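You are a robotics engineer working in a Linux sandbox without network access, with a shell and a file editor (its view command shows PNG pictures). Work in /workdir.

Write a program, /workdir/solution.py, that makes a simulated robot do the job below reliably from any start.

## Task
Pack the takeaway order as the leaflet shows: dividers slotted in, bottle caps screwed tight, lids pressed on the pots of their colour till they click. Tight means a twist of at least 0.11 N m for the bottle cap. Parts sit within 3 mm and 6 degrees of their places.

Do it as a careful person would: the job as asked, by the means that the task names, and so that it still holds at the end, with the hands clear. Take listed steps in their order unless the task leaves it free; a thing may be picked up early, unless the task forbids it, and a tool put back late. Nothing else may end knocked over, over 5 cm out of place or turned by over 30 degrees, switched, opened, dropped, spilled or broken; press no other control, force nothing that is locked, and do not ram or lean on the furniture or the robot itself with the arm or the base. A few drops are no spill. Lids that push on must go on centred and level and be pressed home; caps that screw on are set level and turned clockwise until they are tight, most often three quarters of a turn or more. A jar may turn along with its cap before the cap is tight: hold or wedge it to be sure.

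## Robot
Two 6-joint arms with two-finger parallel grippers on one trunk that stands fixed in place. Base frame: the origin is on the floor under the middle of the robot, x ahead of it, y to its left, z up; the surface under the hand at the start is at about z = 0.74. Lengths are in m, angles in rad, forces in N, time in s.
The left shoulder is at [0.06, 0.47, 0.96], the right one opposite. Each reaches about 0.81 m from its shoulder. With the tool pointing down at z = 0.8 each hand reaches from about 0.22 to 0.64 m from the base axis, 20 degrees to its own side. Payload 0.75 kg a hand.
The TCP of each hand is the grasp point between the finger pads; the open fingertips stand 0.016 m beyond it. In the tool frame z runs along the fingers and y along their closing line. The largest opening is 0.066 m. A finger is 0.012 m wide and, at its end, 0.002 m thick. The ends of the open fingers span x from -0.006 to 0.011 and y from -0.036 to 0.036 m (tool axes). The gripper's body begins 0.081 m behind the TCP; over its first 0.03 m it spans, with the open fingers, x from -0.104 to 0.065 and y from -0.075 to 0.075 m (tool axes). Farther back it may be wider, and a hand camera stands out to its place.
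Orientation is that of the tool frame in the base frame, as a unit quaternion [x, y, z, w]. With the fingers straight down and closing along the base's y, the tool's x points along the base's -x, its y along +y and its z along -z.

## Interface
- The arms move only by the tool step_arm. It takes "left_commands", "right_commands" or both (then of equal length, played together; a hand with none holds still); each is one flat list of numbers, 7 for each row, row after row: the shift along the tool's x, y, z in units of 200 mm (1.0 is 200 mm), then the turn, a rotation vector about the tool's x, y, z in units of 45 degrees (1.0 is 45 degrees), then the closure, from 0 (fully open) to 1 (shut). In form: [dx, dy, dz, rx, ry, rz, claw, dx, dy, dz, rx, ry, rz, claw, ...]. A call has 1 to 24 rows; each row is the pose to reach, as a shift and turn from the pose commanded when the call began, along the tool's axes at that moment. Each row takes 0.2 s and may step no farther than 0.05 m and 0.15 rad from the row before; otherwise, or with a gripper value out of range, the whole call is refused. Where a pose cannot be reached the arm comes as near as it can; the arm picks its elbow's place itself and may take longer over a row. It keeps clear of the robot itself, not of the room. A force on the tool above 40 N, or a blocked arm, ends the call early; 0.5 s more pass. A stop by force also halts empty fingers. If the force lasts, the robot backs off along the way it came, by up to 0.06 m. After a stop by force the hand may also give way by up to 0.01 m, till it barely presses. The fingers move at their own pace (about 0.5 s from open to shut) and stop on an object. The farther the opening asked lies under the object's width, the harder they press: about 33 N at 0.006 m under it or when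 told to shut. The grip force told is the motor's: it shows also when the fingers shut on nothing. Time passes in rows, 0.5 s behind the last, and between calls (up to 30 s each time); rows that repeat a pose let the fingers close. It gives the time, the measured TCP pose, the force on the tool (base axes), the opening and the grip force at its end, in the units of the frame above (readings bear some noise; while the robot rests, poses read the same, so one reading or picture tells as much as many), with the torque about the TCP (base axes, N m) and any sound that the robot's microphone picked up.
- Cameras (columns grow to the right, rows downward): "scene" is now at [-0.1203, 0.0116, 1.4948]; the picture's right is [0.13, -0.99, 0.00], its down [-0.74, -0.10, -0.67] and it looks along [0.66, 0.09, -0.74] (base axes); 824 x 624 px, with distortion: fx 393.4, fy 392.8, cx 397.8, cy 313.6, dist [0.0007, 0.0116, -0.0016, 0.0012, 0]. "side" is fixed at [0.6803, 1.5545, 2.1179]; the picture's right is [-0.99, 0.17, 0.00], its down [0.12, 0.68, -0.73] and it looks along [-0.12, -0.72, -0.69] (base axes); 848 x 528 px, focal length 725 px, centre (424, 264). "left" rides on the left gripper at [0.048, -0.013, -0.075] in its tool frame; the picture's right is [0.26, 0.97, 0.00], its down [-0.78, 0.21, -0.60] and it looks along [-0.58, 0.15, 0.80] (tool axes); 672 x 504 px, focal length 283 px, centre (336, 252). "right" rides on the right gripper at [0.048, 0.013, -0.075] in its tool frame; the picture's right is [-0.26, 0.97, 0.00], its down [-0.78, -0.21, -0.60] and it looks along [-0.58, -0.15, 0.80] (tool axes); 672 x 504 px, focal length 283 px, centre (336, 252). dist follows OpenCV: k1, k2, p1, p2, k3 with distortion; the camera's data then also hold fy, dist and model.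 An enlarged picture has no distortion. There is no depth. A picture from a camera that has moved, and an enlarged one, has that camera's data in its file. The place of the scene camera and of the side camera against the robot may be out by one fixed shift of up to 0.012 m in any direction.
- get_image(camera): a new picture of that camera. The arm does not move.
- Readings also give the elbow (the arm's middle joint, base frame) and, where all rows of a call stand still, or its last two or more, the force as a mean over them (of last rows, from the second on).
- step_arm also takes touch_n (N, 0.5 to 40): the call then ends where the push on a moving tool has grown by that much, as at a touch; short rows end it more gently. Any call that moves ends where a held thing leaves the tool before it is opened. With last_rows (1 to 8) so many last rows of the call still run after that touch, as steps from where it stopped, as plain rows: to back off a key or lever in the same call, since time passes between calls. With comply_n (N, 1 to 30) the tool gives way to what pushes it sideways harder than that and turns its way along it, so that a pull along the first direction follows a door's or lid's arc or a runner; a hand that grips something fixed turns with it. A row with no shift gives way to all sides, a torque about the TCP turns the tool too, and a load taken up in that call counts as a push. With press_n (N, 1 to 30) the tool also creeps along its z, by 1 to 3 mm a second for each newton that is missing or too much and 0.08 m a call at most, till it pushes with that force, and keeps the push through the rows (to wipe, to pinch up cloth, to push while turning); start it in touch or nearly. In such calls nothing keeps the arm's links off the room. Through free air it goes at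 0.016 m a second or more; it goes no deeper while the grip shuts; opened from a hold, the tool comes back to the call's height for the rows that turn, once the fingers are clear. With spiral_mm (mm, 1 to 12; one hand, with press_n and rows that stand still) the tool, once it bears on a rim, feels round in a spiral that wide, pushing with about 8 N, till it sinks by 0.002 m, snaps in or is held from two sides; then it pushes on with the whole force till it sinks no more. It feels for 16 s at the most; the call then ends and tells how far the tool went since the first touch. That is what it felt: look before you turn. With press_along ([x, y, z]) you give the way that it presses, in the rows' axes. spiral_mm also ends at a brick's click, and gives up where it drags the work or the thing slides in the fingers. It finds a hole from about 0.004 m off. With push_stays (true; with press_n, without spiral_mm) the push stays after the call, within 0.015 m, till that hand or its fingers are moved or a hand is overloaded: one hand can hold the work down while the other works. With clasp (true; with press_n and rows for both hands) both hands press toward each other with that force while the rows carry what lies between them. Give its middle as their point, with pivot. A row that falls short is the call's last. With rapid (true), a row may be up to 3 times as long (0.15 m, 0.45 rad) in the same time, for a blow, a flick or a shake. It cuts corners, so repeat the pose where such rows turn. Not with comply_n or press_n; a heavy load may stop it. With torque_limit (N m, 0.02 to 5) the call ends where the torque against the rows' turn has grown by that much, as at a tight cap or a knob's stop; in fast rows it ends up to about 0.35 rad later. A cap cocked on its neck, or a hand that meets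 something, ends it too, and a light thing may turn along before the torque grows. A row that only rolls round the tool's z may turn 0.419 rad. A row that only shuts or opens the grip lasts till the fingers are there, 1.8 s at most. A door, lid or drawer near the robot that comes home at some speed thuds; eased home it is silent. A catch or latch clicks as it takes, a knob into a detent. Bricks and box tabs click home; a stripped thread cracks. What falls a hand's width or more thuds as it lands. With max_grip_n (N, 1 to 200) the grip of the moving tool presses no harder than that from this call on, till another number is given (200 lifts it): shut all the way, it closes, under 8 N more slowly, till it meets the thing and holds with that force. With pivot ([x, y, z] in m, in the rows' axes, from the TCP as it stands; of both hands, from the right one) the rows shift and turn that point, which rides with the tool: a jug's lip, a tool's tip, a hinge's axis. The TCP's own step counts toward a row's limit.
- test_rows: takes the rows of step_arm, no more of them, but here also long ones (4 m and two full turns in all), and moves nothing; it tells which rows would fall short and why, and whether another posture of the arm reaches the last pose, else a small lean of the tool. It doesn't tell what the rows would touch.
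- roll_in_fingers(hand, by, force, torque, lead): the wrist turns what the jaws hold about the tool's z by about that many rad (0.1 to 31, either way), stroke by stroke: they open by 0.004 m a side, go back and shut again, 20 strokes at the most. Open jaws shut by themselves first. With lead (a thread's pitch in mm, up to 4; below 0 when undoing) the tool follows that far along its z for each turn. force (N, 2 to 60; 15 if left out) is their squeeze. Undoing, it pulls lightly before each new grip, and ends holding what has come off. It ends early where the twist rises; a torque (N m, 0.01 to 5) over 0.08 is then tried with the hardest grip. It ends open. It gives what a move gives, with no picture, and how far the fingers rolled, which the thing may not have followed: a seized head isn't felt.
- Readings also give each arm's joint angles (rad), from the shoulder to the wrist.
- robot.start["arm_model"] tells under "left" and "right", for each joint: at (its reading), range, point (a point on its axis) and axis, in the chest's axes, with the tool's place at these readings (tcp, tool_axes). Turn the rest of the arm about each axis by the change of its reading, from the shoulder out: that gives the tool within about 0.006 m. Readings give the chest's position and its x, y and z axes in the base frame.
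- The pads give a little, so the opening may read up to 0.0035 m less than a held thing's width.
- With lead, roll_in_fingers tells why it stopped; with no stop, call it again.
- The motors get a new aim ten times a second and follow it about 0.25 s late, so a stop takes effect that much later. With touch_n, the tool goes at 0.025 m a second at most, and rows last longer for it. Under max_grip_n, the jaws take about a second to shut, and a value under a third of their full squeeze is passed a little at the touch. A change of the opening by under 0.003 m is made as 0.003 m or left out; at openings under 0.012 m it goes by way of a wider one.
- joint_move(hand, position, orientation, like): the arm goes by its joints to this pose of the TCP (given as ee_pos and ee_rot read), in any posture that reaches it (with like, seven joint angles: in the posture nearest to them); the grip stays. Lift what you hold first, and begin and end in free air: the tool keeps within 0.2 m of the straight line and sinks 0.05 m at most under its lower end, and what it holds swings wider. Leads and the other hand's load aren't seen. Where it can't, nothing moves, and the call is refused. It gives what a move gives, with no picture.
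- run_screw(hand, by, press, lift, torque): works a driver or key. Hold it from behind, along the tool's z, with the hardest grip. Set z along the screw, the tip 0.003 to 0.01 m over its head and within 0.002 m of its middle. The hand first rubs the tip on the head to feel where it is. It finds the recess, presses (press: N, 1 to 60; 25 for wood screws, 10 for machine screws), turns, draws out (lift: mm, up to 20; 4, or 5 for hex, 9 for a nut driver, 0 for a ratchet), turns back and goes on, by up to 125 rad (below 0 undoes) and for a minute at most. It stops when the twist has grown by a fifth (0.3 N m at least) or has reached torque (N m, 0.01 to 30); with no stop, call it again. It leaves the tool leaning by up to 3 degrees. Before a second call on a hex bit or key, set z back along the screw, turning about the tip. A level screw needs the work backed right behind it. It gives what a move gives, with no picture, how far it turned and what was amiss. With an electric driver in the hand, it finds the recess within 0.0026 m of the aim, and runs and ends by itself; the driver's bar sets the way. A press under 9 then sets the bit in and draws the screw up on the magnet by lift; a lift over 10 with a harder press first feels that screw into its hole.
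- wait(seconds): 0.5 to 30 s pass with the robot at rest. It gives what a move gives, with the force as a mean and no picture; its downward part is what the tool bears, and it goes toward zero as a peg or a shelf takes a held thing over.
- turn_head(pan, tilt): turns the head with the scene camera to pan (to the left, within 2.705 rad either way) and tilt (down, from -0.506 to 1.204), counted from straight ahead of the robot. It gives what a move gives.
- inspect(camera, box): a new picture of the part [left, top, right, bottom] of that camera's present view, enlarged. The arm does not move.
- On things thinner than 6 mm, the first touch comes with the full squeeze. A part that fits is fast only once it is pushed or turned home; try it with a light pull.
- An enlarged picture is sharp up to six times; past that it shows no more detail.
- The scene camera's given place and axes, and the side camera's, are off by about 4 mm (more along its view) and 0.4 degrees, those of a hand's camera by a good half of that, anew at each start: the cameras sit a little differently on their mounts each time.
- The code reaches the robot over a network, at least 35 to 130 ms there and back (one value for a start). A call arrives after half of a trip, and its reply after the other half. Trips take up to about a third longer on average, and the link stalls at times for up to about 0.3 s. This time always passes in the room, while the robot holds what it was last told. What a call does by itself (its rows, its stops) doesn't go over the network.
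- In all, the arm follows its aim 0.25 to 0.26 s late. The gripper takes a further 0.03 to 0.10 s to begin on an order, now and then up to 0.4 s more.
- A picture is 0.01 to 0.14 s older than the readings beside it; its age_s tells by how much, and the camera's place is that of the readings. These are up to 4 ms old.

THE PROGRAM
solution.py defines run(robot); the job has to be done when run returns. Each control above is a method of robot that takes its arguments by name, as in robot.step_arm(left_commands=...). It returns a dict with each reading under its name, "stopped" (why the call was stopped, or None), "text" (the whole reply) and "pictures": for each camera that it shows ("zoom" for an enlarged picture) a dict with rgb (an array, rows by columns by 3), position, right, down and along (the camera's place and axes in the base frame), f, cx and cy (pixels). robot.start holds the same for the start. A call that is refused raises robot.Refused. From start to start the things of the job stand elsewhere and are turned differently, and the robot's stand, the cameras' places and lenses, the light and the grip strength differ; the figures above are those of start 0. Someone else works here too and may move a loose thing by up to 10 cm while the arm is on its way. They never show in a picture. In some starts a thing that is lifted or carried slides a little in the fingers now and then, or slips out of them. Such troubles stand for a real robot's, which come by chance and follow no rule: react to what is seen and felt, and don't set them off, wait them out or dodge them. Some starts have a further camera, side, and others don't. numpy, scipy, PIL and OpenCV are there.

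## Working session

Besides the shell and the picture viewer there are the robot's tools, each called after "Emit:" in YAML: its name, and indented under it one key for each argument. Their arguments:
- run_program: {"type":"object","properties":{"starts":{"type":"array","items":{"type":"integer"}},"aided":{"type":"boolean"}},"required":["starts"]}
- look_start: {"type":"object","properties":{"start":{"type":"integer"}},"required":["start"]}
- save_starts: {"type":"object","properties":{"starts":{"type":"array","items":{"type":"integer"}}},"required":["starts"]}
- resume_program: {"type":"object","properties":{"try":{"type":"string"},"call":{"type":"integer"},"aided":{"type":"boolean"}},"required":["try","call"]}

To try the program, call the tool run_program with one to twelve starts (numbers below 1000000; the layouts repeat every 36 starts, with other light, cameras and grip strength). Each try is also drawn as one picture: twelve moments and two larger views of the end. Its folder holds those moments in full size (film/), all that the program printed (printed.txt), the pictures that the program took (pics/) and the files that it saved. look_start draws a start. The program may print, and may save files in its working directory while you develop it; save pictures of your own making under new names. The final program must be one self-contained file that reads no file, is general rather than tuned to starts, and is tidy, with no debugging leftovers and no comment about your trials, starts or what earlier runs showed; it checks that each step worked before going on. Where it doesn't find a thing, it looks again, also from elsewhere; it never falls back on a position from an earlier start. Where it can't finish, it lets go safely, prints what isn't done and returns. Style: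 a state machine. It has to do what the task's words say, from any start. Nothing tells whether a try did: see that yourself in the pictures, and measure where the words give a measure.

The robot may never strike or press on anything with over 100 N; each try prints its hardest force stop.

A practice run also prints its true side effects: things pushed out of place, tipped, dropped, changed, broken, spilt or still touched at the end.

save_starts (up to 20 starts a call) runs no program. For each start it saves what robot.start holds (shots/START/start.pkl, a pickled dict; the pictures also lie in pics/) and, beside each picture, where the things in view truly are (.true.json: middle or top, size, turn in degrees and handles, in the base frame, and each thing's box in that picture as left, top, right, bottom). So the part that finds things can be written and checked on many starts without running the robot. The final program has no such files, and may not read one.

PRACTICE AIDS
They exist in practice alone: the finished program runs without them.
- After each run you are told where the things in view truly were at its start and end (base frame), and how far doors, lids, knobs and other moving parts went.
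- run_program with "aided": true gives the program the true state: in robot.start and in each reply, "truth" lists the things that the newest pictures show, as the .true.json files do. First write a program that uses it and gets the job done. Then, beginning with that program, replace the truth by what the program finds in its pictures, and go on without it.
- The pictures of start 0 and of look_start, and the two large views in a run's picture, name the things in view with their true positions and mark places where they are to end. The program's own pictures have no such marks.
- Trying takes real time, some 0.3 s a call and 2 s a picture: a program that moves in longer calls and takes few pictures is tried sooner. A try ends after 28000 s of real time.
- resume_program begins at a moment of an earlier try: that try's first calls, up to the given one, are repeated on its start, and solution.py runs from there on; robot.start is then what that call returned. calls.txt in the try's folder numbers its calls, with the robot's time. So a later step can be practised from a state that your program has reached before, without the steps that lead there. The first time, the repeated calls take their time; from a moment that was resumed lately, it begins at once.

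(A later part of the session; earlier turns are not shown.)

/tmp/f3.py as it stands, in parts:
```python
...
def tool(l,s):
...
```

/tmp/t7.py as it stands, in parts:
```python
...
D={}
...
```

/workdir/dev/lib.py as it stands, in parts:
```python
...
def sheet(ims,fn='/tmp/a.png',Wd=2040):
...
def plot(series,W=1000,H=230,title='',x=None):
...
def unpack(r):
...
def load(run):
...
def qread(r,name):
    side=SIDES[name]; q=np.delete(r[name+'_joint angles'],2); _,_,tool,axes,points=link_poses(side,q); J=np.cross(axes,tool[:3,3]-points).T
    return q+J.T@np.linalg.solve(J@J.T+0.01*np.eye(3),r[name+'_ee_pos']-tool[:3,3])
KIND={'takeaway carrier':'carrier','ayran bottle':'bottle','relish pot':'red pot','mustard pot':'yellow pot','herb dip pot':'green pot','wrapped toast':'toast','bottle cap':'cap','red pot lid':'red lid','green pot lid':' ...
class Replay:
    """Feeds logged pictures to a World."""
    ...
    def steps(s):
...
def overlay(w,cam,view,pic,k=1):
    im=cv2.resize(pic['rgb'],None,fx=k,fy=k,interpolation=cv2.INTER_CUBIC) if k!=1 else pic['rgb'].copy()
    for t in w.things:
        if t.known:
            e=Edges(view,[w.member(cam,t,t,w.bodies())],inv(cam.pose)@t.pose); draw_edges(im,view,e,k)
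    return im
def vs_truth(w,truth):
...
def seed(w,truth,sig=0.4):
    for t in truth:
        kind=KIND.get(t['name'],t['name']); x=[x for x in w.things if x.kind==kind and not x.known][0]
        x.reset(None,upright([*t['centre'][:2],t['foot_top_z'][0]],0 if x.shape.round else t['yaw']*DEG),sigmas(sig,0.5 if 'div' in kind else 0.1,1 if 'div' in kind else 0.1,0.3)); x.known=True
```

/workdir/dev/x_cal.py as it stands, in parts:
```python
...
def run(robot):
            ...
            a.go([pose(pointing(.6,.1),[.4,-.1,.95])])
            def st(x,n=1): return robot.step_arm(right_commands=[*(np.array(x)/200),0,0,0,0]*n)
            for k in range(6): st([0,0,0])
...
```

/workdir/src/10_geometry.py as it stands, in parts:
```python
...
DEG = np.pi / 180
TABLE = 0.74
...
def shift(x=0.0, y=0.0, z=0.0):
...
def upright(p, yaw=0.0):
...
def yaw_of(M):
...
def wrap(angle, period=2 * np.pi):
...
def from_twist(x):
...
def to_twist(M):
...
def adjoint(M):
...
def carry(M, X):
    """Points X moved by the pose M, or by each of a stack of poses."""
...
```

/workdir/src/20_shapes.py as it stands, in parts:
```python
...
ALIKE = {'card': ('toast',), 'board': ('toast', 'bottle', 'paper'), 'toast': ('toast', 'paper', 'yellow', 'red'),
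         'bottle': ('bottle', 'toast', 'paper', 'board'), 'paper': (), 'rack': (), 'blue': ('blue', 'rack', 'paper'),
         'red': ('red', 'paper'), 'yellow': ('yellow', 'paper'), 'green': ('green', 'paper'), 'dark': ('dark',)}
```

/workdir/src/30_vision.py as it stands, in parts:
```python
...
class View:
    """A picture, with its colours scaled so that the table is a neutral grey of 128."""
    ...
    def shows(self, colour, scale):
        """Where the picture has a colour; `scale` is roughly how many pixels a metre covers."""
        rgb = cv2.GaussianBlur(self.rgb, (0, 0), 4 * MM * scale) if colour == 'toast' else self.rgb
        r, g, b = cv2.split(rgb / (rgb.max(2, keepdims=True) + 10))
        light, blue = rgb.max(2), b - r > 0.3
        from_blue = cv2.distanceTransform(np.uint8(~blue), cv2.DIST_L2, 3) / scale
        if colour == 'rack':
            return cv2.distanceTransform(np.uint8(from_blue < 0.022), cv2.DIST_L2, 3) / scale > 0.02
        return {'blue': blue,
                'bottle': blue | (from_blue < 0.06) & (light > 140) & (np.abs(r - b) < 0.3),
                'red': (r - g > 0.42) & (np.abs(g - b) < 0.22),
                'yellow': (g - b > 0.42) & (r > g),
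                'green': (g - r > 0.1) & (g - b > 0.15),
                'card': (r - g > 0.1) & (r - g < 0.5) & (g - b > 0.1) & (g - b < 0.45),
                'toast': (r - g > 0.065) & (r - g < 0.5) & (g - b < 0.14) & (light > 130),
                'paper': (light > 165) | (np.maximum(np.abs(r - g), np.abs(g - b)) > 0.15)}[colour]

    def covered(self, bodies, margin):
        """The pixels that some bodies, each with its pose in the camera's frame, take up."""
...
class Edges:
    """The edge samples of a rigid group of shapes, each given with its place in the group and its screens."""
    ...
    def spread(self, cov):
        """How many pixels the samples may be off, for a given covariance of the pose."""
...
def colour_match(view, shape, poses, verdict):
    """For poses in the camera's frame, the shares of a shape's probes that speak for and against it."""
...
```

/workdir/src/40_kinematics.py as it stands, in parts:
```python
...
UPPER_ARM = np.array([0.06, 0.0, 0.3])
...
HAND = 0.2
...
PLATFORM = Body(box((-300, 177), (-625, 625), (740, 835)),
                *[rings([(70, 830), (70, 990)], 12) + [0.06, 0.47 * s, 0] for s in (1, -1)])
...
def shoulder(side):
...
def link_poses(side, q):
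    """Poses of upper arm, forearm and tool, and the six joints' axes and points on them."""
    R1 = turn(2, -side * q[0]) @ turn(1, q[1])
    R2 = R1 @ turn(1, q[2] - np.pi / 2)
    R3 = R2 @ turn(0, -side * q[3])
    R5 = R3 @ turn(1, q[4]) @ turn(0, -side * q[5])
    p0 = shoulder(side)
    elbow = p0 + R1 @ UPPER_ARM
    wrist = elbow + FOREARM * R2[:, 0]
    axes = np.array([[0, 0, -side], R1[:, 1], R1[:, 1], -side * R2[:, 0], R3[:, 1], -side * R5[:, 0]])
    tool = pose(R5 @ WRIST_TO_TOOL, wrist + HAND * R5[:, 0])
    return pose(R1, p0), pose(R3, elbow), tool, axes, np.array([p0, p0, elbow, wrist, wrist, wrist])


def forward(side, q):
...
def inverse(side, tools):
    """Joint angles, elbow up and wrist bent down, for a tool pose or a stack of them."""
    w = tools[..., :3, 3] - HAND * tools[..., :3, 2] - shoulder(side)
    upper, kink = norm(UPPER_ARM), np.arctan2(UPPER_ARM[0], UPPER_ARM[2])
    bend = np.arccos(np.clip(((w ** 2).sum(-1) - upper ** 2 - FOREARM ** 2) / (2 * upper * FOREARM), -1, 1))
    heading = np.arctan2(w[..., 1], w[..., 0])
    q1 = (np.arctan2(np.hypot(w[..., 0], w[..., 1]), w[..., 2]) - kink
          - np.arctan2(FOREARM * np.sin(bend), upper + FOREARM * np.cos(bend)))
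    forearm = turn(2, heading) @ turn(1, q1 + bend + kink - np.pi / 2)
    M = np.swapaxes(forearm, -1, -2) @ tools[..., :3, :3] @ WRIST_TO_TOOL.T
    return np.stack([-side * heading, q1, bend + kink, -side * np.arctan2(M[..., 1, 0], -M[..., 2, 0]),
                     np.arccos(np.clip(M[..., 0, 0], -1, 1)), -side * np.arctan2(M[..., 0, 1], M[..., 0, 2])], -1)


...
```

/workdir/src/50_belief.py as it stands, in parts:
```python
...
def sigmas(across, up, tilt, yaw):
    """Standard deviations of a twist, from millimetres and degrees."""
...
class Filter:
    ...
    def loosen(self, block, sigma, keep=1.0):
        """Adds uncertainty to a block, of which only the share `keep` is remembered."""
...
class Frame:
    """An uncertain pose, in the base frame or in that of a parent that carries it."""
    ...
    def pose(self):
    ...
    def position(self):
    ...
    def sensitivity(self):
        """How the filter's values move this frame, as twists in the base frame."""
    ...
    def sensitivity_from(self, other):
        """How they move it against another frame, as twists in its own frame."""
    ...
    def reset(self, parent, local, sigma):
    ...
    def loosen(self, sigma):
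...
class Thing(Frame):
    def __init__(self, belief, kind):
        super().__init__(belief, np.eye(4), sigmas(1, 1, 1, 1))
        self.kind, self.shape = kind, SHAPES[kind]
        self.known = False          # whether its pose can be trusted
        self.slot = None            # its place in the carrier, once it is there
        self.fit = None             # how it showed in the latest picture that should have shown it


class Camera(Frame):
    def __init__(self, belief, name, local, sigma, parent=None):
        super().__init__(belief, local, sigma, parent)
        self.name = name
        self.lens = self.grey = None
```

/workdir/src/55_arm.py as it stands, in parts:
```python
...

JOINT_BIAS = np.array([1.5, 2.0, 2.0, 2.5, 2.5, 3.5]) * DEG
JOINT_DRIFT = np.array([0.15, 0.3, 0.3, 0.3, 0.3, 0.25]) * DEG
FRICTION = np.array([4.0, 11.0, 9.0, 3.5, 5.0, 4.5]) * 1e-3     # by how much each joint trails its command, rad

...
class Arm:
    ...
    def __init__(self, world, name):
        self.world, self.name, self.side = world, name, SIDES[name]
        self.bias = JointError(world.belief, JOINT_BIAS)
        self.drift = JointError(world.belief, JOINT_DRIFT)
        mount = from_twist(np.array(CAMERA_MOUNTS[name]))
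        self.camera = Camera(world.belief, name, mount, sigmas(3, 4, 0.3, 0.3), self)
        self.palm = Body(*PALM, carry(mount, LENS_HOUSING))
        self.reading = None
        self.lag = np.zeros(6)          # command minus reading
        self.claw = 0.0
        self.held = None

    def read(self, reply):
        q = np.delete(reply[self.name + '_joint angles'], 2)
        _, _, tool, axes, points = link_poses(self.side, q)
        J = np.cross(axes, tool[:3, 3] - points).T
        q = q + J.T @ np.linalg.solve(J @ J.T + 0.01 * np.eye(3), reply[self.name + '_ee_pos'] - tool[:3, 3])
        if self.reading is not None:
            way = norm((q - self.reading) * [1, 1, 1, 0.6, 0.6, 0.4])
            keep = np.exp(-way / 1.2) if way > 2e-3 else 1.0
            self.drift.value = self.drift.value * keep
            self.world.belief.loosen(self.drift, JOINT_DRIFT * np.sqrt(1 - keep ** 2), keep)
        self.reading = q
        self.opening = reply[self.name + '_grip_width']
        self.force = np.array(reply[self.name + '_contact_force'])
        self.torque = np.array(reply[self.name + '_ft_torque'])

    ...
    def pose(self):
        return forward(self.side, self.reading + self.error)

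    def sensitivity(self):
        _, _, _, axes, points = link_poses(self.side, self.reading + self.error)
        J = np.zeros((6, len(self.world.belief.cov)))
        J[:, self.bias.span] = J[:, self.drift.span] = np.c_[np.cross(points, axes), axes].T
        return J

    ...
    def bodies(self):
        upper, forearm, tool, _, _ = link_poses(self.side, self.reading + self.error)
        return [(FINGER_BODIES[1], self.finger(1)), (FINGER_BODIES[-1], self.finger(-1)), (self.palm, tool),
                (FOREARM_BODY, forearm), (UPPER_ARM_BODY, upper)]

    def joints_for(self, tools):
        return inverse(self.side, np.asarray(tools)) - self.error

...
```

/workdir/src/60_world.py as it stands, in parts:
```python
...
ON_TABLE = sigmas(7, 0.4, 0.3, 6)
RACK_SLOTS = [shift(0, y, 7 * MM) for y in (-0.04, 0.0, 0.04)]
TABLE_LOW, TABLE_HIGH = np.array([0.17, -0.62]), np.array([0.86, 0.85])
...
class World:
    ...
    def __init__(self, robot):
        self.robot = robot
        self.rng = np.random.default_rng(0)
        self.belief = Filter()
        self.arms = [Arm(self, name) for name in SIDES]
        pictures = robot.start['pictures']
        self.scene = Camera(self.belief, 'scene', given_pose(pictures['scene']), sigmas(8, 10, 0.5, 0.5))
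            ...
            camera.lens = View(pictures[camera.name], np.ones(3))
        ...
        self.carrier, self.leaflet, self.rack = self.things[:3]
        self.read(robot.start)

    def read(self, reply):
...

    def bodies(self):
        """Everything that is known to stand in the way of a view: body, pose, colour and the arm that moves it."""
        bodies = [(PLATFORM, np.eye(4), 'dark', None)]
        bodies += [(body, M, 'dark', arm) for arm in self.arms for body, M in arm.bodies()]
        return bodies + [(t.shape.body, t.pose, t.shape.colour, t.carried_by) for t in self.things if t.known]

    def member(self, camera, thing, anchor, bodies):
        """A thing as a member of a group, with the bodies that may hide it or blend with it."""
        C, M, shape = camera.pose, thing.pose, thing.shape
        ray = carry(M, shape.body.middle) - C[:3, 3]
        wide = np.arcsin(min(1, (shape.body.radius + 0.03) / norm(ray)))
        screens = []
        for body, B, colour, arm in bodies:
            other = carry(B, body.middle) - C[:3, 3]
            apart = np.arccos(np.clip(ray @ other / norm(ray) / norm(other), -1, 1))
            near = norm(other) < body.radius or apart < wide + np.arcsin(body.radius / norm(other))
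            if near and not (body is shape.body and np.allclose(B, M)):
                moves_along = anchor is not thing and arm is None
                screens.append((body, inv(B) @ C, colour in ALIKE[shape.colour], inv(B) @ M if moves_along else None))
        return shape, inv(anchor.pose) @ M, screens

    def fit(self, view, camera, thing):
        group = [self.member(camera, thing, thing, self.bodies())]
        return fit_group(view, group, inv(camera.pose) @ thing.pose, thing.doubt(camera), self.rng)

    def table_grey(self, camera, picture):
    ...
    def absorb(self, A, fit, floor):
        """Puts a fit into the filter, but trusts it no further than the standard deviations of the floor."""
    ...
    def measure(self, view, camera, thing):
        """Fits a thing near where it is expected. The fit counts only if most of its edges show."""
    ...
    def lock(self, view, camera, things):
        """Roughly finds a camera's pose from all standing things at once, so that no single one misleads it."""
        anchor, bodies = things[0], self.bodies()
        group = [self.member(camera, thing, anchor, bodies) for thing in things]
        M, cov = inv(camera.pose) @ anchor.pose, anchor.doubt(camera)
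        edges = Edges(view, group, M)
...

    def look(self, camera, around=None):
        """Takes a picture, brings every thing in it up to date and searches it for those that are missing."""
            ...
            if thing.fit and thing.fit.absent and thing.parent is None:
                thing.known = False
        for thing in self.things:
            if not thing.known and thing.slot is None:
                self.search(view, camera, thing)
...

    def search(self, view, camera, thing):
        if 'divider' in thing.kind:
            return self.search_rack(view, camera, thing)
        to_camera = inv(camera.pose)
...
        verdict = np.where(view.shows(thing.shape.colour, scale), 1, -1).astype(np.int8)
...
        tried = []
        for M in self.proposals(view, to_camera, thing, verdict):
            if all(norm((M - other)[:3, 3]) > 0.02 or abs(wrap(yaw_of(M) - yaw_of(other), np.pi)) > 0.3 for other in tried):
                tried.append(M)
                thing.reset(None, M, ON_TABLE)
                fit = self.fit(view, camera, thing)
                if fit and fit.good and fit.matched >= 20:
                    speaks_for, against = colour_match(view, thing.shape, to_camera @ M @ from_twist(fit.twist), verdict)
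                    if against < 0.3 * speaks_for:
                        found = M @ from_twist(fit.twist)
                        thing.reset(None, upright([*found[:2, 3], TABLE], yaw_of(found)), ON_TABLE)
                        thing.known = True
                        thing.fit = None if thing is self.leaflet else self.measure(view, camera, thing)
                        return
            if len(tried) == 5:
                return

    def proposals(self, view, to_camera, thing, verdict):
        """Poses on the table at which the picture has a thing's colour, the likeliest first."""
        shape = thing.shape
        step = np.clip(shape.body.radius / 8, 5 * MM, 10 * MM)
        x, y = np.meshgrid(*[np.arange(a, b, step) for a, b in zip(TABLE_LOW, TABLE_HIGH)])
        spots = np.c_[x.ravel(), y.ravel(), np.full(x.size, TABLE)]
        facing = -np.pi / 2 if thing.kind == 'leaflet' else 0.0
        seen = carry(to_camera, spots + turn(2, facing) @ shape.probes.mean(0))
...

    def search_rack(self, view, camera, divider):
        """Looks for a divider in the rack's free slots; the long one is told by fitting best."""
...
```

View /tmp/a.png

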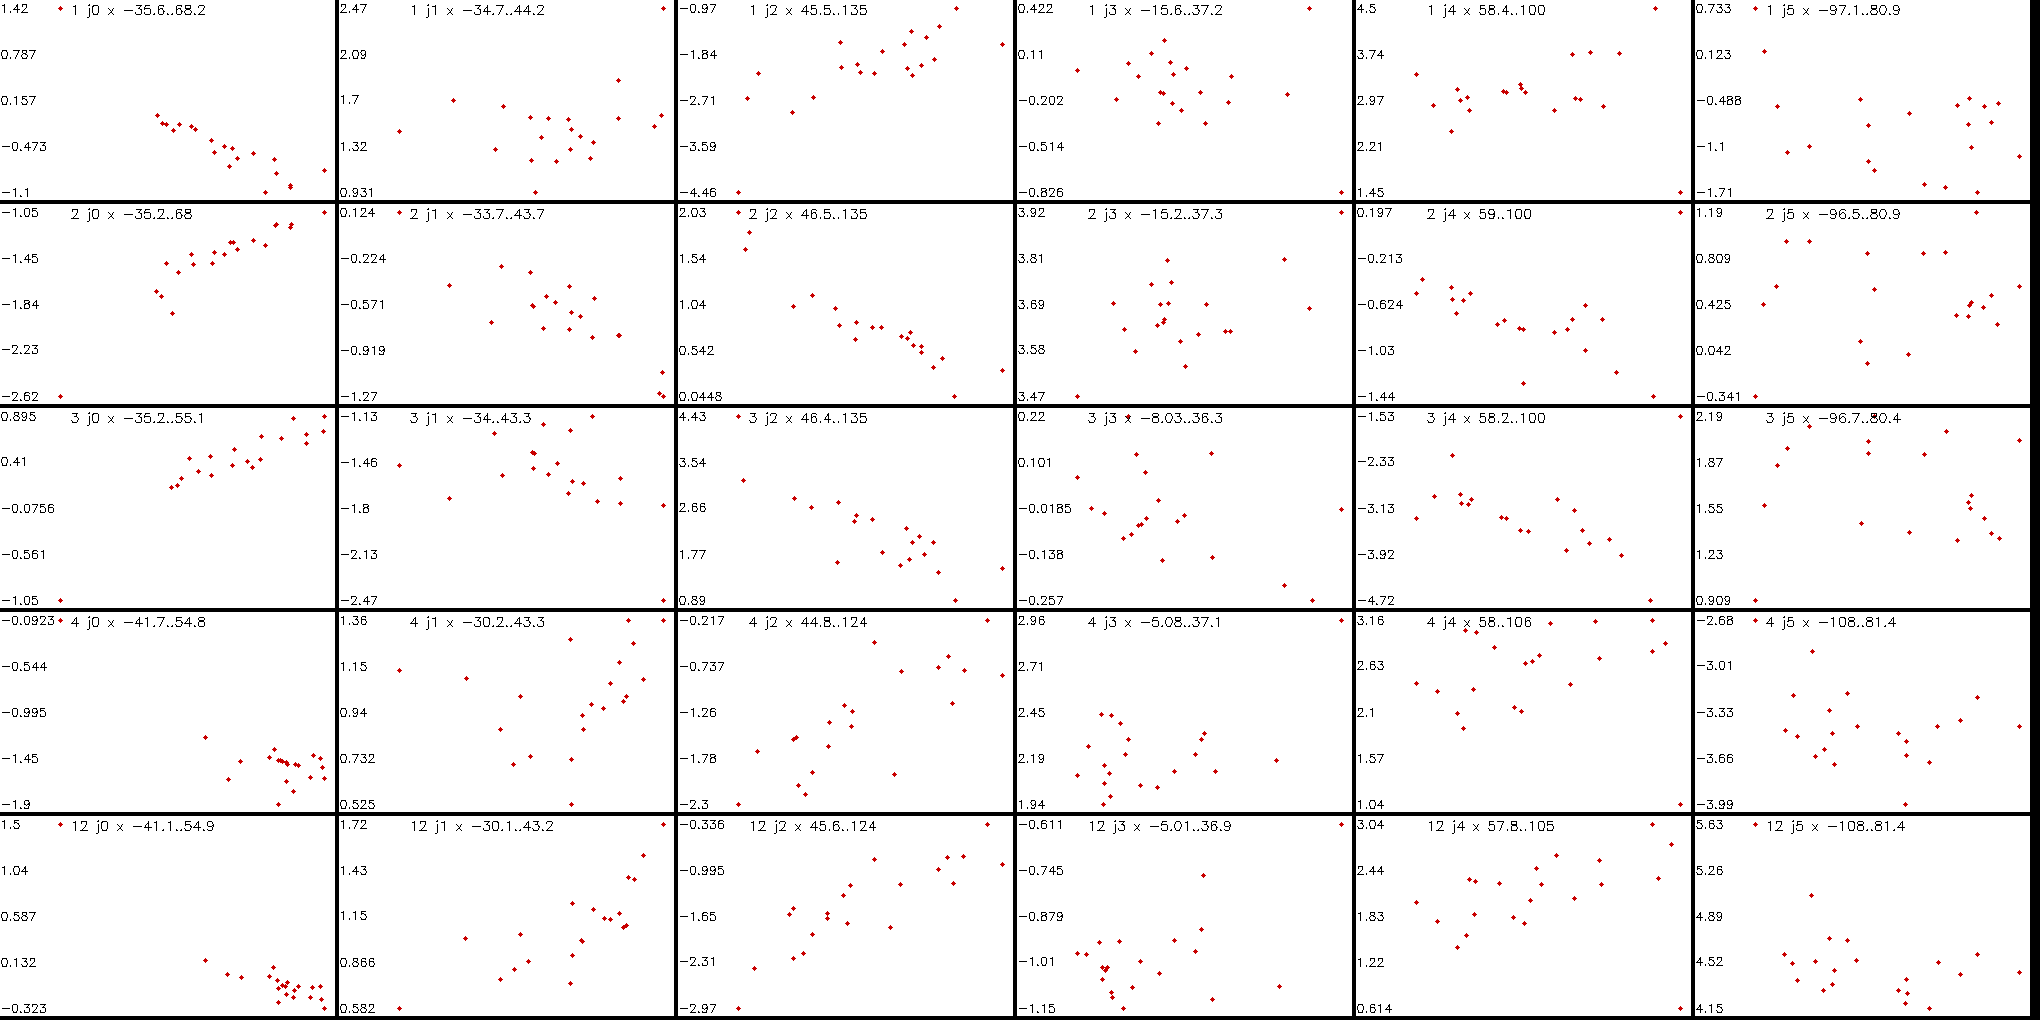

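```bash
cd /workdir && cat > /tmp/t9.py <<'E'
src=open('/tmp/t7.py').read(); exec(src.split('for H in')[0])
def H_base(side,q,x):
    T=forward(side,q+x[:6]); T[:3,3]+=x[6:9]; return T
def H_base6(side,q,x):
    return shift(*shoulder(side))@from_twist(x[6:12])@shift(*-shoulder(side))@forward(side,q+x[:6])
for H in (H_base,H_base6):
    for key,(rows,mount) in D.items():
        rows=[r for r in rows if r[2]>100]; side=key[1]
        def res(x,raw=False):
            r=[]
            for q,C,*_ in rows:
                T=H(side,q,x); Tm=C@inv(mount@from_twist(x[12:18])); r.append(np.r_[(Tm[:3,3]-T[:3,3])*1000,Rotation.from_matrix(Tm[:3,:3]@T[:3,:3].T).as_rotvec()/DEG])
            r=np.array(r)
            return r if raw else np.r_[(r*[1,1,1,4,4,4]).ravel(),x[:12]*10,x[12:15]*2000,x[15:18]*500]
        s=least_squares(res,np.zeros(18),max_nfev=8); r=res(s.x,True); x=s.x
        q0=qread(load(key[0])['log'][0][2],'left' if side>0 else 'right')
        if H is H_base: print(key[0][9:],side,'%.1f/%.2f'%(np.sqrt((r[:,:3]**2).mean()),np.sqrt((r[:,3:]**2).mean())),(x[:6]/DEG).round(1),(x[6:9]*1000).round(0),'at start',((H(side,q0,x)-forward(side,q0))[:3,3]*1000).round(1))
        else: print('%.1f/%.2f'%(np.sqrt((r[:,:3]**2).mean()),np.sqrt((r[:,3:]**2).mean())),end=' ')
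E
python3 /tmp/t9.py
```

```text
1 1 0.7/0.16 [-0.2  0.2  0.1 -0.1  2.3 -0.7] [ 8. -1.  2.] at start [ 1.6  4.9 -0. ]
1 -1 0.5/0.12 [ 0.2  0.1 -0.  -0.8  1.8 -1.7] [6. 1. 1.] at start [ 2.8 -4.8  0. ]
2 1 0.4/0.09 [-1.1 -0.2 -0.1  3.6 -0.4  0.9] [-2.  3. -1.] at start [-4.5 -1.4  1.2]
2 -1 0.3/0.06 [-0.6  0.2 -0.6  2.5 -0.6  1. ] [-4. -4. -1.] at start [-4.5  2.2  0.6]
3 1 0.3/0.09 [ 0.  -0.3  0.5 -0.  -2.8  1.3] [-8.  0.  1.] at start [-1.6 -4.7  0.2]
3 -1 0.4/0.07 [-0.3 -0.1  0.1  0.7  0.2  0.5] [ 1. -0. -1.] at start [ 0.1 -1.2 -0.1]
4 1 0.3/0.09 [ 0.2  0.   0.  -0.7 -1.1 -1.3] [-4. -1.  1.] at start [ 0.6 -1.9  0.5]
4 -1 0.3/0.10 [-0.8 -0.1  0.3  2.3  2.  -2.9] [ 8. -1. -0.] at start [ 2.1 -7.2 -0.4]
12 1 0.5/0.09 [-0.2 -0.1  0.5  0.7 -2.4 -0.4] [-6.  0.  1.] at start [-2.3 -5.5 -0.3]
12 -1 0.4/0.09 [ 0.2  0.1  0.  -1.   1.6  4.7] [6. 1. 0.] at start [ 3.3 -4.5 -0.4]
13 1 0.2/0.09 [ 0.5 -0.2  0.3 -1.8 -0.7  1.4] [-1. -2. -0.] at start [ 1.5 -0.7 -0.1]
13 -1 0.4/0.08 [ 1.1  0.4 -0.2 -3.5  0.5  0.8] [1. 3. 0.] at start [ 4.1  0.2 -0.7]
0.6/0.14 0.5/0.11 0.2/0.07 0.3/0.05 0.3/0.08 0.4/0.07 0.3/0.06 0.3/0.05 0.4/0.09 0.4/0.09 0.2/0.06 0.2/0.05 
```

```bash
cd /workdir && cat > /tmp/t10.py <<'E'
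exec(open('/workdir/dev/lib.py').read())
ims=[]
for run in ('008_start1','008_start2','008_start4'):
    L=[x for x in load(run)['log'] if x[0]=='step_arm'][-65:]
    T0=forward(-1,qread(L[0][2],'right')); cmd=np.eye(4); P=[];C=[];Q=[];QC=[]
    for m,k,r in L[1:]:
        cmd=cmd@from_twist(np.array(k['right_commands'][-7:-1])*np.repeat([.2,np.pi/4],3)); q=qread(r,'right')
        P.append(to_twist(inv(T0)@forward(-1,q))*1000); C.append(to_twist(cmd)*1000); Q.append((inverse(-1,T0@cmd)-q)*1000)
    P=np.array(P);C=np.array(C);Q=np.array(Q)
    ims+=[plot([(P-C)[:,j] for j in range(3)],W=670,H=300,title=run+' pos-cmd xyz'),plot([Q[:,j] for j in range(3)],W=670,H=300,title='lag 0 1 2'),plot([Q[:,j] for j in range(3,6)],W=670,H=300,title='lag 3 4 5')]
sheet(ims)
print(L[30][2]['text'])
E
python3 /tmp/t10.py
```

```text
clock: 107.3
left_ee_pos: [0.248, 0.4842, 1.0953]
left_ee_rot: [0.515, 0.81, -0.157, 0.231]
left_contact_force: [-0.8, -1.4, -0.2]
left_ft_torque: [0.01, 0.01, 0.04]
left_grip_width: 0.066
left_grip_force: 0.1
left_joint angles: [-0.658, -0.583, 0.0, 2.084, 0.557, 1.763, -1.717]
left_elbow: [-0.031, 0.3989, 1.243]
right_ee_pos: [0.3956, -0.1012, 0.9392]
right_ee_rot: [-0.296, 0.954, 0.002, 0.041]
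right_contact_force: [-3.2, -3.1, -5.5]
right_ft_torque: [0.26, -0.23, 0.05]
right_grip_width: 0.066
right_grip_force: 0.1
right_joint angles: [0.848, 0.476, 0.0, 1.3, -0.042, 1.295, 0.257]
right_elbow: [0.1862, -0.327, 1.1989]
right joints allow a turn about the tool's z of: [2.793, -3.316]
chest position: [-0.0, 0.0001, 0.9598]
chest axes: [[1.0, 0.0, 0.0], [0.0, 1.0, 0.0], [0.0, 0.0, 1.0]]
head pan, tilt: [0.199, 0.764]
```

View /tmp/a.png

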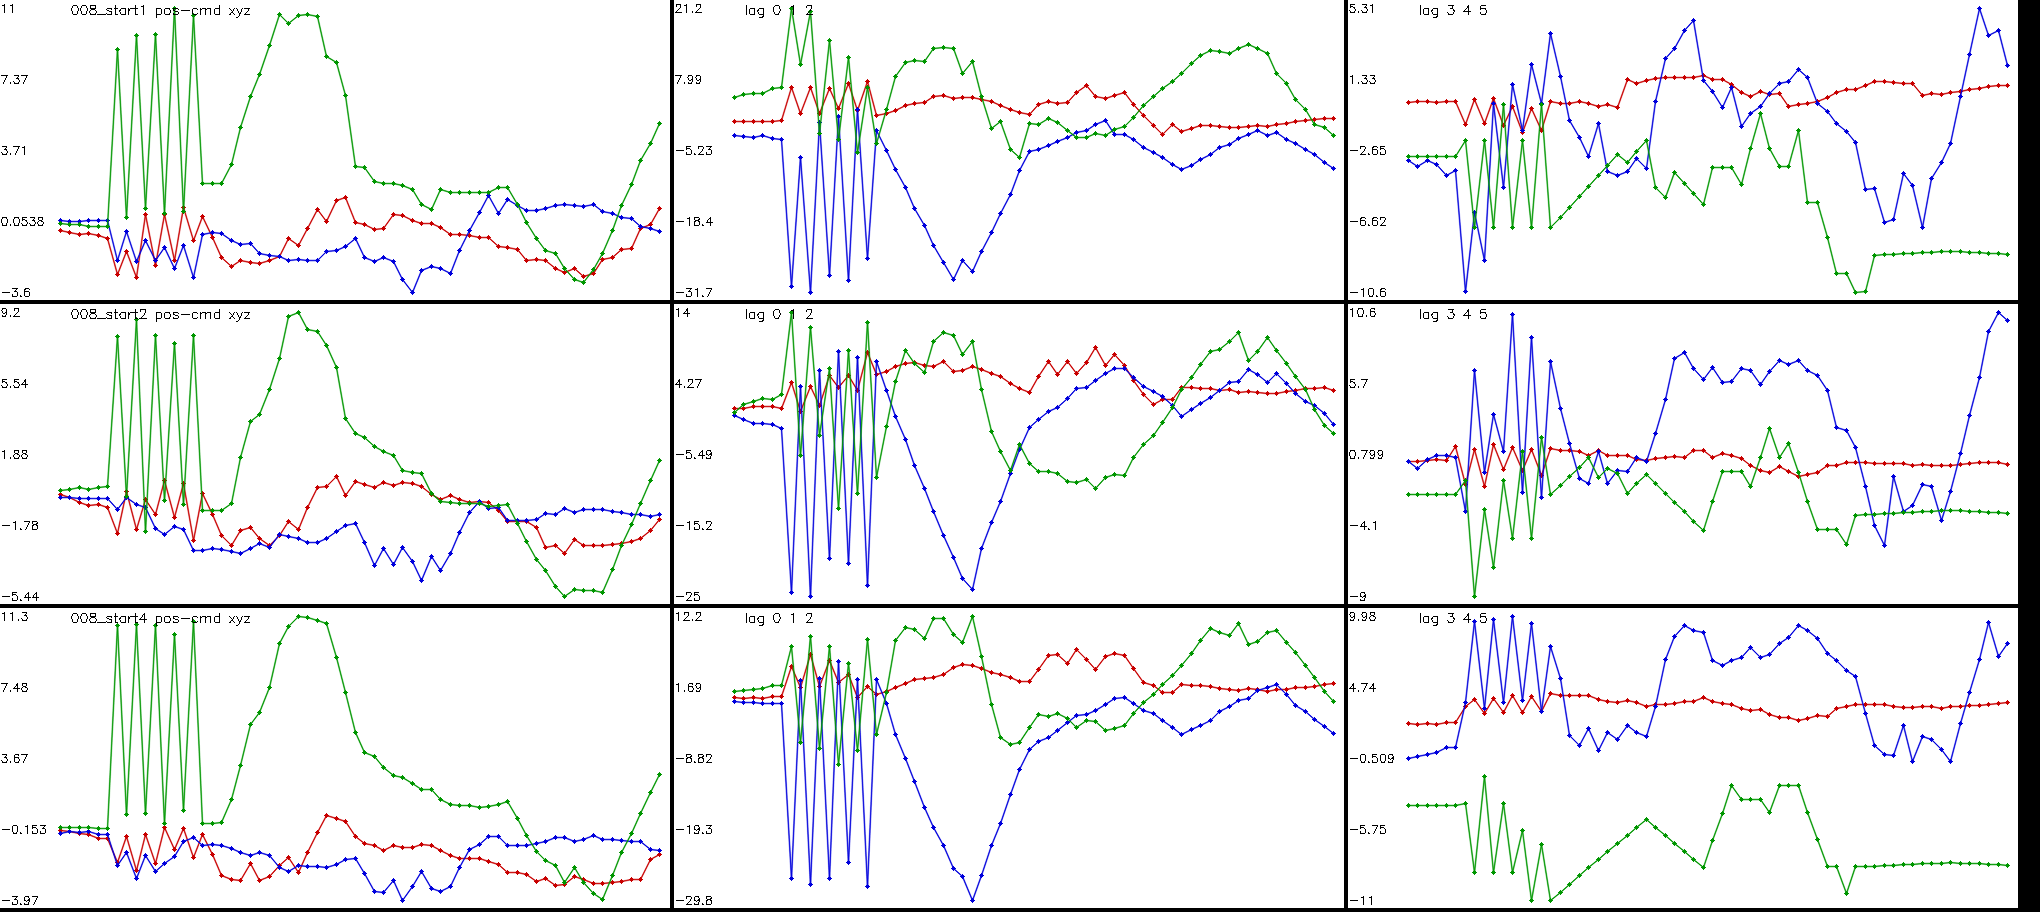

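```bash
cd /workdir && python3 - <<'E'
p='src/40_kinematics.py'; s=open(p).read()
s=s.replace('''    """Poses of upper arm, forearm and tool, and the six joints' axes and points on them."""''','''    """Poses of upper arm, forearm and tool, and the joints' axes and points on them, from the shoulder."""''')
s=s.replace('''    p0 = shoulder(side)
    elbow = p0 + R1 @ UPPER_ARM''','''    p0, elbow = np.zeros(3), R1 @ UPPER_ARM''').replace(" - HAND * tools[..., :3, 2] - shoulder(side)"," - HAND * tools[..., :3, 2]")
open(p,'w').write(s)
p='src/55_arm.py'; s=open(p).read()
s=s.replace("JOINT_BIAS = np.array([1.5, 2.0, 2.0, 2.5, 2.5, 3.5]) * DEG","JOINT_BIAS = np.array([0.7, 0.35, 0.5, 2.3, 2.0, 2.5]) * DEG")
s=s.replace("JOINT_DRIFT = np.array([0.15, 0.3, 0.3, 0.3, 0.3, 0.25]) * DEG","JOINT_DRIFT = np.array([0.07, 0.1, 0.12, 0.18, 0.18, 0.15]) * DEG")
s=s.replace("[4.0, 11.0, 9.0, 3.5, 5.0, 4.5]","[1.8, 13.0, 7.0, 1.5, 3.0, 2.5]")
s=s.replace('''        self.bias = JointError''','''        self.base = Frame(world.belief, pose(p=shoulder(self.side)), sigmas(6, 2, 0.12, 0.05))
        self.bias = JointError''')
s=s.replace('''        q = q + J.T @ np.linalg.solve(J @ J.T + 0.01 * np.eye(3), reply[self.name + '_ee_pos'] - tool[:3, 3])''','''        missing = reply[self.name + '_ee_pos'] - shoulder(self.side) - tool[:3, 3]
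        q = q + J.T @ np.linalg.solve(J @ J.T + 0.01 * np.eye(3), missing)''')
s=s.replace("return forward(self.side, self.reading + self.error)","return self.base.pose @ forward(self.side, self.reading + self.error)")
s=s.replace('''        J = np.zeros((6, len(self.world.belief.cov)))
        J[:, self.bias.span] = J[:, self.drift.span] = np.c_[np.cross(points, axes), axes].T''','''        J = self.base.sensitivity()
        J[:, self.bias.span] = J[:, self.drift.span] = adjoint(self.base.pose) @ np.c_[np.cross(points, axes), axes].T''')
s=s.replace("upper, forearm, tool, _, _ = link_poses(self.side, self.reading + self.error)","upper, forearm, tool = self.base.pose @ link_poses(self.side, self.reading + self.error)[:3]")
s=s.replace("inverse(self.side, np.asarray(tools)) - self.error","inverse(self.side, inv(self.base.pose) @ tools) - self.error")
open(p,'w').write(s)
p='dev/lib.py'; s=open(p).read()
s=s.replace("r[name+'_ee_pos']-tool[:3,3]","r[name+'_ee_pos']-shoulder(side)-tool[:3,3]").replace("x.known=True","x.found=True").replace("x.kind==kind and not x.known][0]","x.kind==kind and not x.known][0]")
open(p,'w').write(s)
p='src/50_belief.py'; s=open(p).read()
s=s.replace('''        self.known = False          # whether its pose can be trusted
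''','''        self.found = False          # whether its pose on its parent can be trusted
''').replace('''should have shown it
''','''should have shown it

    @property
    def known(self):
        return self.found and (not isinstance(self.parent, Thing) or self.parent.known)

    def rides_on(self, other):
        return self.parent is other or isinstance(self.parent, Thing) and self.parent.rides_on(other)
''')
open(p,'w').write(s)
p='src/60_world.py'; s=open(p).read()
s=s[:s.index('    def search_rack')].rstrip()+'\n'
s=s.replace('''        self.read(robot.start)
''','''        for divider, slot in zip(self.things[3:6], RACK_SLOTS):
            divider.reset(self.rack, slot, sigmas(1, 0.4, 1, 0.5))
            divider.found = True
        self.read(robot.start)
''').replace("for y in (-0.04, 0.0, 0.04)]","for y in (0.04, 0.0, -0.04)]")
s=s.replace('''    def fit(self, view, camera, thing):
        group = [self.member(camera, thing, thing, self.bodies())]
''','''    def riders(self, thing):
        return [other for other in self.things if other.rides_on(thing)]

    def fit(self, view, camera, thing, riders=()):
        bodies = self.bodies()
        group = [self.member(camera, member, thing, bodies) for member in (thing, *riders)]
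''')
s=s.replace("moves_along = anchor is not thing and arm is None","moves_along = other_thing and (other_thing is anchor or other_thing.rides_on(anchor) or anchor is not thing)")
a=s.index('    def search(self'); b=s.index('    def proposals')
s=s[:a]+'''    def search(self, view, camera, thing):
        """Tries the likeliest few poses on the table for a missing thing and whatever rides on it."""
        to_camera, riders = inv(camera.pose), self.riders(thing)
        scale = view.f / norm(carry(to_camera, [0.45, camera.position[1], TABLE]))
        verdict = np.int8(view.shows(thing.shape.colour, scale))
        verdict[(verdict == 0) & (view.shows('table', scale) if riders else True)] = -1
        verdict[view.covered([(body, to_camera @ B) for body, B, *_ in self.bodies()], 2)] = 0
        tried = []
        for M in self.proposals(view, to_camera, thing, verdict):
            if len(tried) < 5 and all(norm((M - other)[:3, 3]) > 0.02 or abs(wrap(yaw_of(M) - yaw_of(other), np.pi)) > 0.3
                                      for other in tried):
                tried.append(M)
        thing.found, best = True, None
        for M in tried + [M @ upright((0, 0, 0), np.pi) for M in tried if riders and not thing.shape.round]:
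            thing.reset(None, M, ON_TABLE)
            fit = self.fit(view, camera, thing, riders)
            if fit and fit.good and fit.matched >= 20 and (best is None or fit.merit > best[0]):
                speaks_for, against = colour_match(view, thing.shape, to_camera @ M @ from_twist(fit.twist), verdict)
                if against < 0.3 * speaks_for:
                    best = fit.merit, M @ from_twist(fit.twist)
            if best and best[0] > 0.75 and not riders:
                break
        thing.found = best is not None
        if best:
            thing.reset(None, upright([*best[1][:2, 3], TABLE], yaw_of(best[1])), ON_TABLE)
            if riders:
                self.lock(view, camera, [thing] + riders)
            for part in [thing] + riders if thing is not self.leaflet else []:
                part.fit = self.measure(view, camera, part)

'''+s[b:]
s=s.replace("thing.known = False","thing.found = False").replace("if not thing.known and thing.slot is None:","if not thing.found:")
a=s.index('    def bodies(self'); b=s.index('    def riders')
s=s[:a]+'''    def bodies(self):
        """Everything that is known to stand in the way of a view: body, pose and the thing that it is, if any."""
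        robot = [(PLATFORM, np.eye(4))] + [part for arm in self.arms for part in arm.bodies()]
        return [(*part, None) for part in robot] + [(t.shape.body, t.pose, t) for t in self.things if t.known]

    def member(self, camera, thing, company, bodies):
        """A thing as one of a company that moves with its first, and the bodies that may hide it or blend with it."""
        C, M, shape = camera.pose, thing.pose, thing.shape
        ray = carry(M, shape.body.middle) - C[:3, 3]
        wide = np.arcsin(min(1, (shape.body.radius + 0.03) / norm(ray)))
        screens = []
        for body, B, other in bodies:
            towards = carry(B, body.middle) - C[:3, 3]
            apart = np.arccos(np.clip(ray @ towards / norm(ray) / norm(towards), -1, 1))
            near = norm(towards) < body.radius or apart < wide + np.arcsin(body.radius / norm(towards))
            if near and other is not thing:
                alike = other is not None and other.shape.colour in ALIKE[shape.colour]
                screens.append((body, inv(B) @ C, alike, inv(B) @ M if other in company else None))
        return shape, inv(company[0].pose) @ M, screens

    def group(self, camera, company):
        bodies = self.bodies()
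        return [self.member(camera, thing, company, bodies) for thing in company]

'''+s[b:]
s=s.replace('''        bodies = self.bodies()
        group = [self.member(camera, member, thing, bodies) for member in (thing, *riders)]
''','''        group = self.group(camera, [thing, *riders])
''').replace('''        anchor, bodies = things[0], self.bodies()
        group = [self.member(camera, thing, anchor, bodies) for thing in things]
''','''        anchor, group = things[0], self.group(camera, things)
''')
open(p,'w').write(s)
p='src/30_vision.py'; s=open(p).read()
s=s.replace("""        return {'blue': blue,
""","""        return {'blue': blue,
                'table': (np.abs(r - g) < 0.05) & (np.abs(g - b) < 0.05) & (light > 90) & (light < 150),
""")
open(p,'w').write(s)
p='src/20_shapes.py'; s=open(p).read()
s=s.replace(", 'dark': ('dark',)}","}")
open(p,'w').write(s)
p='dev/lib.py'; s=open(p).read()
s=s.replace("[w.member(cam,t,t,w.bodies())]","w.group(cam,[t])")
open(p,'w').write(s)
E
cat > /tmp/t1.py <<'E'
exec(open('/workdir/dev/lib.py').read())
for run in sys.argv[1:]:
  R=Replay(run); w=R.w; ims=[]; miss=None; T=0
  for cam,around in R.steps():
    t0=time.time()
    if R.i==3 and run<'007': p=R.pic; R.pic=unpack(R.L[6][2])["pictures"]["zoom"]; w.look(cam,1); R.pic=p
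    kn=[(t.known,t.position) for t in w.things]
    v=w.look(cam,around); T+=time.time()-t0
    bad=' '.join('%s:%d/%d'%(t.kind[:3]+t.kind[-1],t.fit.matched,t.fit.expected) for t in w.things if t.fit and not t.fit.good)
    m=[t.kind for t in w.things if not t.known]; mv=[t.kind for t,(k,p) in zip(w.things,kn) if k and t.known and norm(t.position-p)>.012]
    if bad or m!=miss or mv or not any(t.fit for t in w.things): print(R.i,cam.name[0],bad,m if m!=miss else '','MOVED %s'%mv if mv else '','' if any(t.fit for t in w.things) else 'NOLOCK',end='| ')
    miss=m
  E=np.array([d for k,d in vs_truth(w,R.start['truth']) if d is not None]); print('\n',run,'%.0fs'%T,'mean',E.mean(0).round(1),'max dev',np.abs(E-E.mean(0)).max(0).round(1))
E
export OMP_NUM_THREADS=1 OPENBLAS_NUM_THREADS=1; python3 /tmp/t1.py 006_start0 006_start1 008_start1 008_start2 008_start3 > /tmp/o1 & python3 /tmp/t1.py 006_start2 006_start3 008_start4 008_start12 008_start13 >/tmp/o2; wait; cat /tmp/o1 /tmp/o2
```

```text
3 s  ['green pot', 'toast']  | 4 s  ['toast']  | 5 s  []  | 7 l    NOLOCK| 8 l    NOLOCK| 13 l    NOLOCK| 18 l    NOLOCK| 23 l    NOLOCK| 25 r bote:48/100   | 
 006_start0 7s mean [ 9.4 -1.4 -0.1 -0.2] max dev [1.3 1.1 0.6 0.5]
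3 s  ['green lid', 'toast']  | 4 s  []  | 25 r capp:10/17   | 
 006_start1 8s mean [12.1 -0.8 -0.  -0.1] max dev [1.4 2.1 0.4 0.3]
3 s  ['red pot', 'green pot', 'green lid']  | 4 s  []  | 9 l redd:13/24   | 17 l lonr:21/45   | 23 l gred:11/16   | 27 l bote:12/24   | 43 l bote:11/25   | 49 r capp:10/18   | 89 r toat:5/22   | 
 008_start1 13s mean [12.3 -0.8 -0.  -0.1] max dev [1.4 1.9 0.5 0.3]
3 s  ['green pot', 'cap']  | 4 s  []  | 
 008_start2 12s mean [-3.9  1.5 -0.   0. ] max dev [0.8 1.  0.5 0.4]
3 s  ['carrier', 'green pot', 'green lid', 'cap']  | 4 s  ['green pot', 'cap']  | 5 s  ['cap']  | 6 s  []  | 49 r bote:44/84   | 87 r toat:9/23   | 89 r gred:10/17   | 
 008_start3 13s mean [ 6.5  1.6 -0.1 -0.1] max dev [4.3 2.  0.7 0.4]
3 s  ['cap']  | 4 s  []  | 
 006_start2 7s mean [-3.7  0.8 -0.   0. ] max dev [0.7 1.3 0.5 0.4]
3 s  ['carrier', 'cap']  | 4 s  ['cap']  | 5 s  []  | 25 r bote:45/84   | 26 r toat:22/47   | 
 006_start3 9s mean [ 5.2  0.6 -0.1 -0.1] max dev [3.6 2.1 0.7 0.4]
3 s  []  | 
 008_start4 12s mean [12.6  9.5 -0.  -0. ] max dev [0.8 1.2 0.7 0.4]
3 s  ['carrier', 'green pot']  | 4 s  ['green pot']  | 5 s gred:29/71 []  | 9 l lonr:21/49   | 15 l gred:0/17   | 45 l toat:9/19   | 47 l gred:0/19   | 57 r yelt:11/16   | 59 r toat:19/37   | 67 r bote:0/16   | 71 r gred:0/38 ['green lid']  | 73 r  []  | 
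 008_start12 12s mean [-3.4 -1.8 -0.  -0.2] max dev [3.1 2.1 0.8 0.6]
3 s  []  | 47 l rack:18/38   | 89 r redt:0/16   | 
 008_start13 12s mean [-4.9 16.4 -0.   0.1] max dev [4.3 2.1 0.8 0.5]
```

```bash
cd /workdir && python3 - <<'E'
p='src/60_world.py'; s=open(p).read()
a=s.index('        if best:\n'); b=s.index('    def proposals')
s=s[:a]+'''        if best:
            thing.reset(None, upright([*best[1][:2, 3], TABLE], yaw_of(best[1])), ON_TABLE)
            thing.fit = self.fit(view, camera, thing, riders)
            if thing.fit and thing is not self.leaflet:
                thing.loosen(sigmas(50, 0, 0, 0))
                self.absorb(thing.sensitivity_from(camera), thing.fit, sigmas(0.8, 0.8, 0.4, 0.3))

'''+s[b:]
open(p,'w').write(s)
E
cat > /tmp/t5.py <<'E'
exec(open('/workdir/dev/lib.py').read())
ims=[]
_ref=refine
def refine(view,group,M,cov,twist,reach):
    f=_ref(view,group,M,cov,twist,reach)
    if len(group)>5: print('  lock',R.i,'spread %.1f'%Edges(view,group,M).spread(cov),'from',(twist*1000).round(0),'to',(f.twist*1000).round(0),f.matched,f.expected,'%.1f'%f.surprise)
    return f
for run,idx in (('006_start0',(7,8,13)),):
  R=Replay(run); w=R.w
  for cam,around in R.steps():
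    if R.i==3 and len(R.L)>30: p=R.pic; R.pic=unpack(R.L[6][2])["pictures"]["zoom"]; w.look(cam,1); R.pic=p
    if R.i in idx: ims.append(overlay(w,cam,View(R.pic,cam.grey),R.pic))
    v=w.look(cam,around)
    if R.i>=13: break
print(cam.grey)
sheet(ims)
E
python3 /tmp/t5.py
```

```text
[147.5259 153.9986 156.4426]
```

View /tmp/a.png

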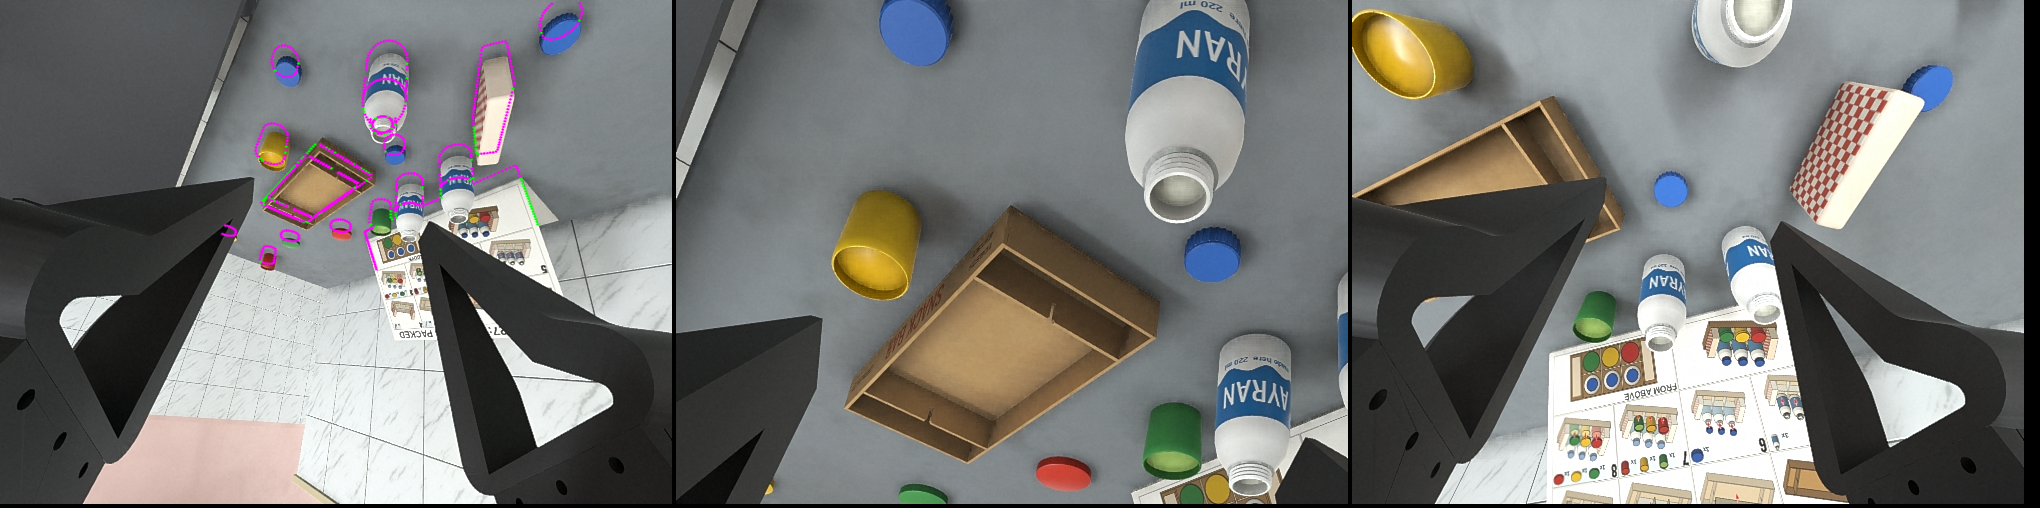

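```bash
cd /workdir && python3 - <<'E'
p='src/60_world.py'; s=open(p).read()
s=s.replace('''    def bodies(self):
        """Everything that is known to stand in the way of a view: body, pose and the thing that it is, if any."""
        robot = [(PLATFORM, np.eye(4))] + [part for arm in self.arms for part in arm.bodies()]
''','''    def bodies(self, camera):
        """Everything that may stand in the way of a view: body, pose and the thing that it is, if any."""
        robot = [(PLATFORM, np.eye(4))] + [(body, M) for arm in self.arms for body, M in arm.bodies()
                                           if body is not arm.palm or camera is not arm.camera]
''').replace("self.bodies()","self.bodies(camera)")
open(p,'w').write(s)
E
export OMP_NUM_THREADS=1 OPENBLAS_NUM_THREADS=1; python3 /tmp/t1.py 006_start0 008_start1 008_start2 008_start3 > /tmp/o1 & python3 /tmp/t1.py  008_start4 008_start12 008_start13 >/tmp/o2; wait; cat /tmp/o1 /tmp/o2
```

```text
3 s  ['green pot', 'toast']  | 4 s  ['toast']  | 5 s  []  | 25 r bote:49/99   | 
 006_start0 8s mean [ 1.7  1.5 -0.  -0.1] max dev [2.3 1.3 0.7 0.3]
3 s  ['red pot', 'green pot', 'green lid']  | 4 s  []  | 11 l yeld:12/22   | 17 l lonr:21/44   | 23 l gred:11/17   | 27 l bote:12/24   | 43 l bote:11/24   | 49 r capp:11/18   | 89 r toat:4/22   | 
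 008_start1 12s mean [-0.  -0.3 -0.  -0.1] max dev [1.  1.7 0.5 0.3]
3 s  ['green pot', 'cap']  | 4 s  []  | 
 008_start2 11s mean [-0.4  1.  -0.   0. ] max dev [1.  1.  0.5 0.4]
3 s  ['carrier', 'green pot', 'green lid', 'cap']  | 4 s  ['green pot', 'cap']  | 5 s  ['cap']  | 6 s  []  | 49 r bote:44/84   | 77 r capp:11/17   | 87 r toat:8/23   | 89 r gred:10/17   | 
 008_start3 12s mean [ 6.4  1.6 -0.1 -0.1] max dev [3.2 1.6 0.7 0.3]
3 s  []  | 
 008_start4 12s mean [ 4.9  4.1 -0.  -0. ] max dev [0.8 1.4 0.7 0.4]
3 s  ['carrier', 'green pot', 'green lid']  | 4 s  ['green pot']  | 5 s  []  | 9 l lonr:15/46   | 45 l toat:9/19   | 57 r yelt:11/16   | 59 r toat:18/37   | 65 r toat:13/27   | 67 r bote:0/16   | 
 008_start12 12s mean [-0.4 -1.6 -0.  -0.2] max dev [2.6 1.8 0.8 0.6]
3 s  []  | 47 l rack:18/38   | 
 008_start13 12s mean [-3.  5. -0. -0.] max dev [1.2 1.2 0.8 0.3]
```

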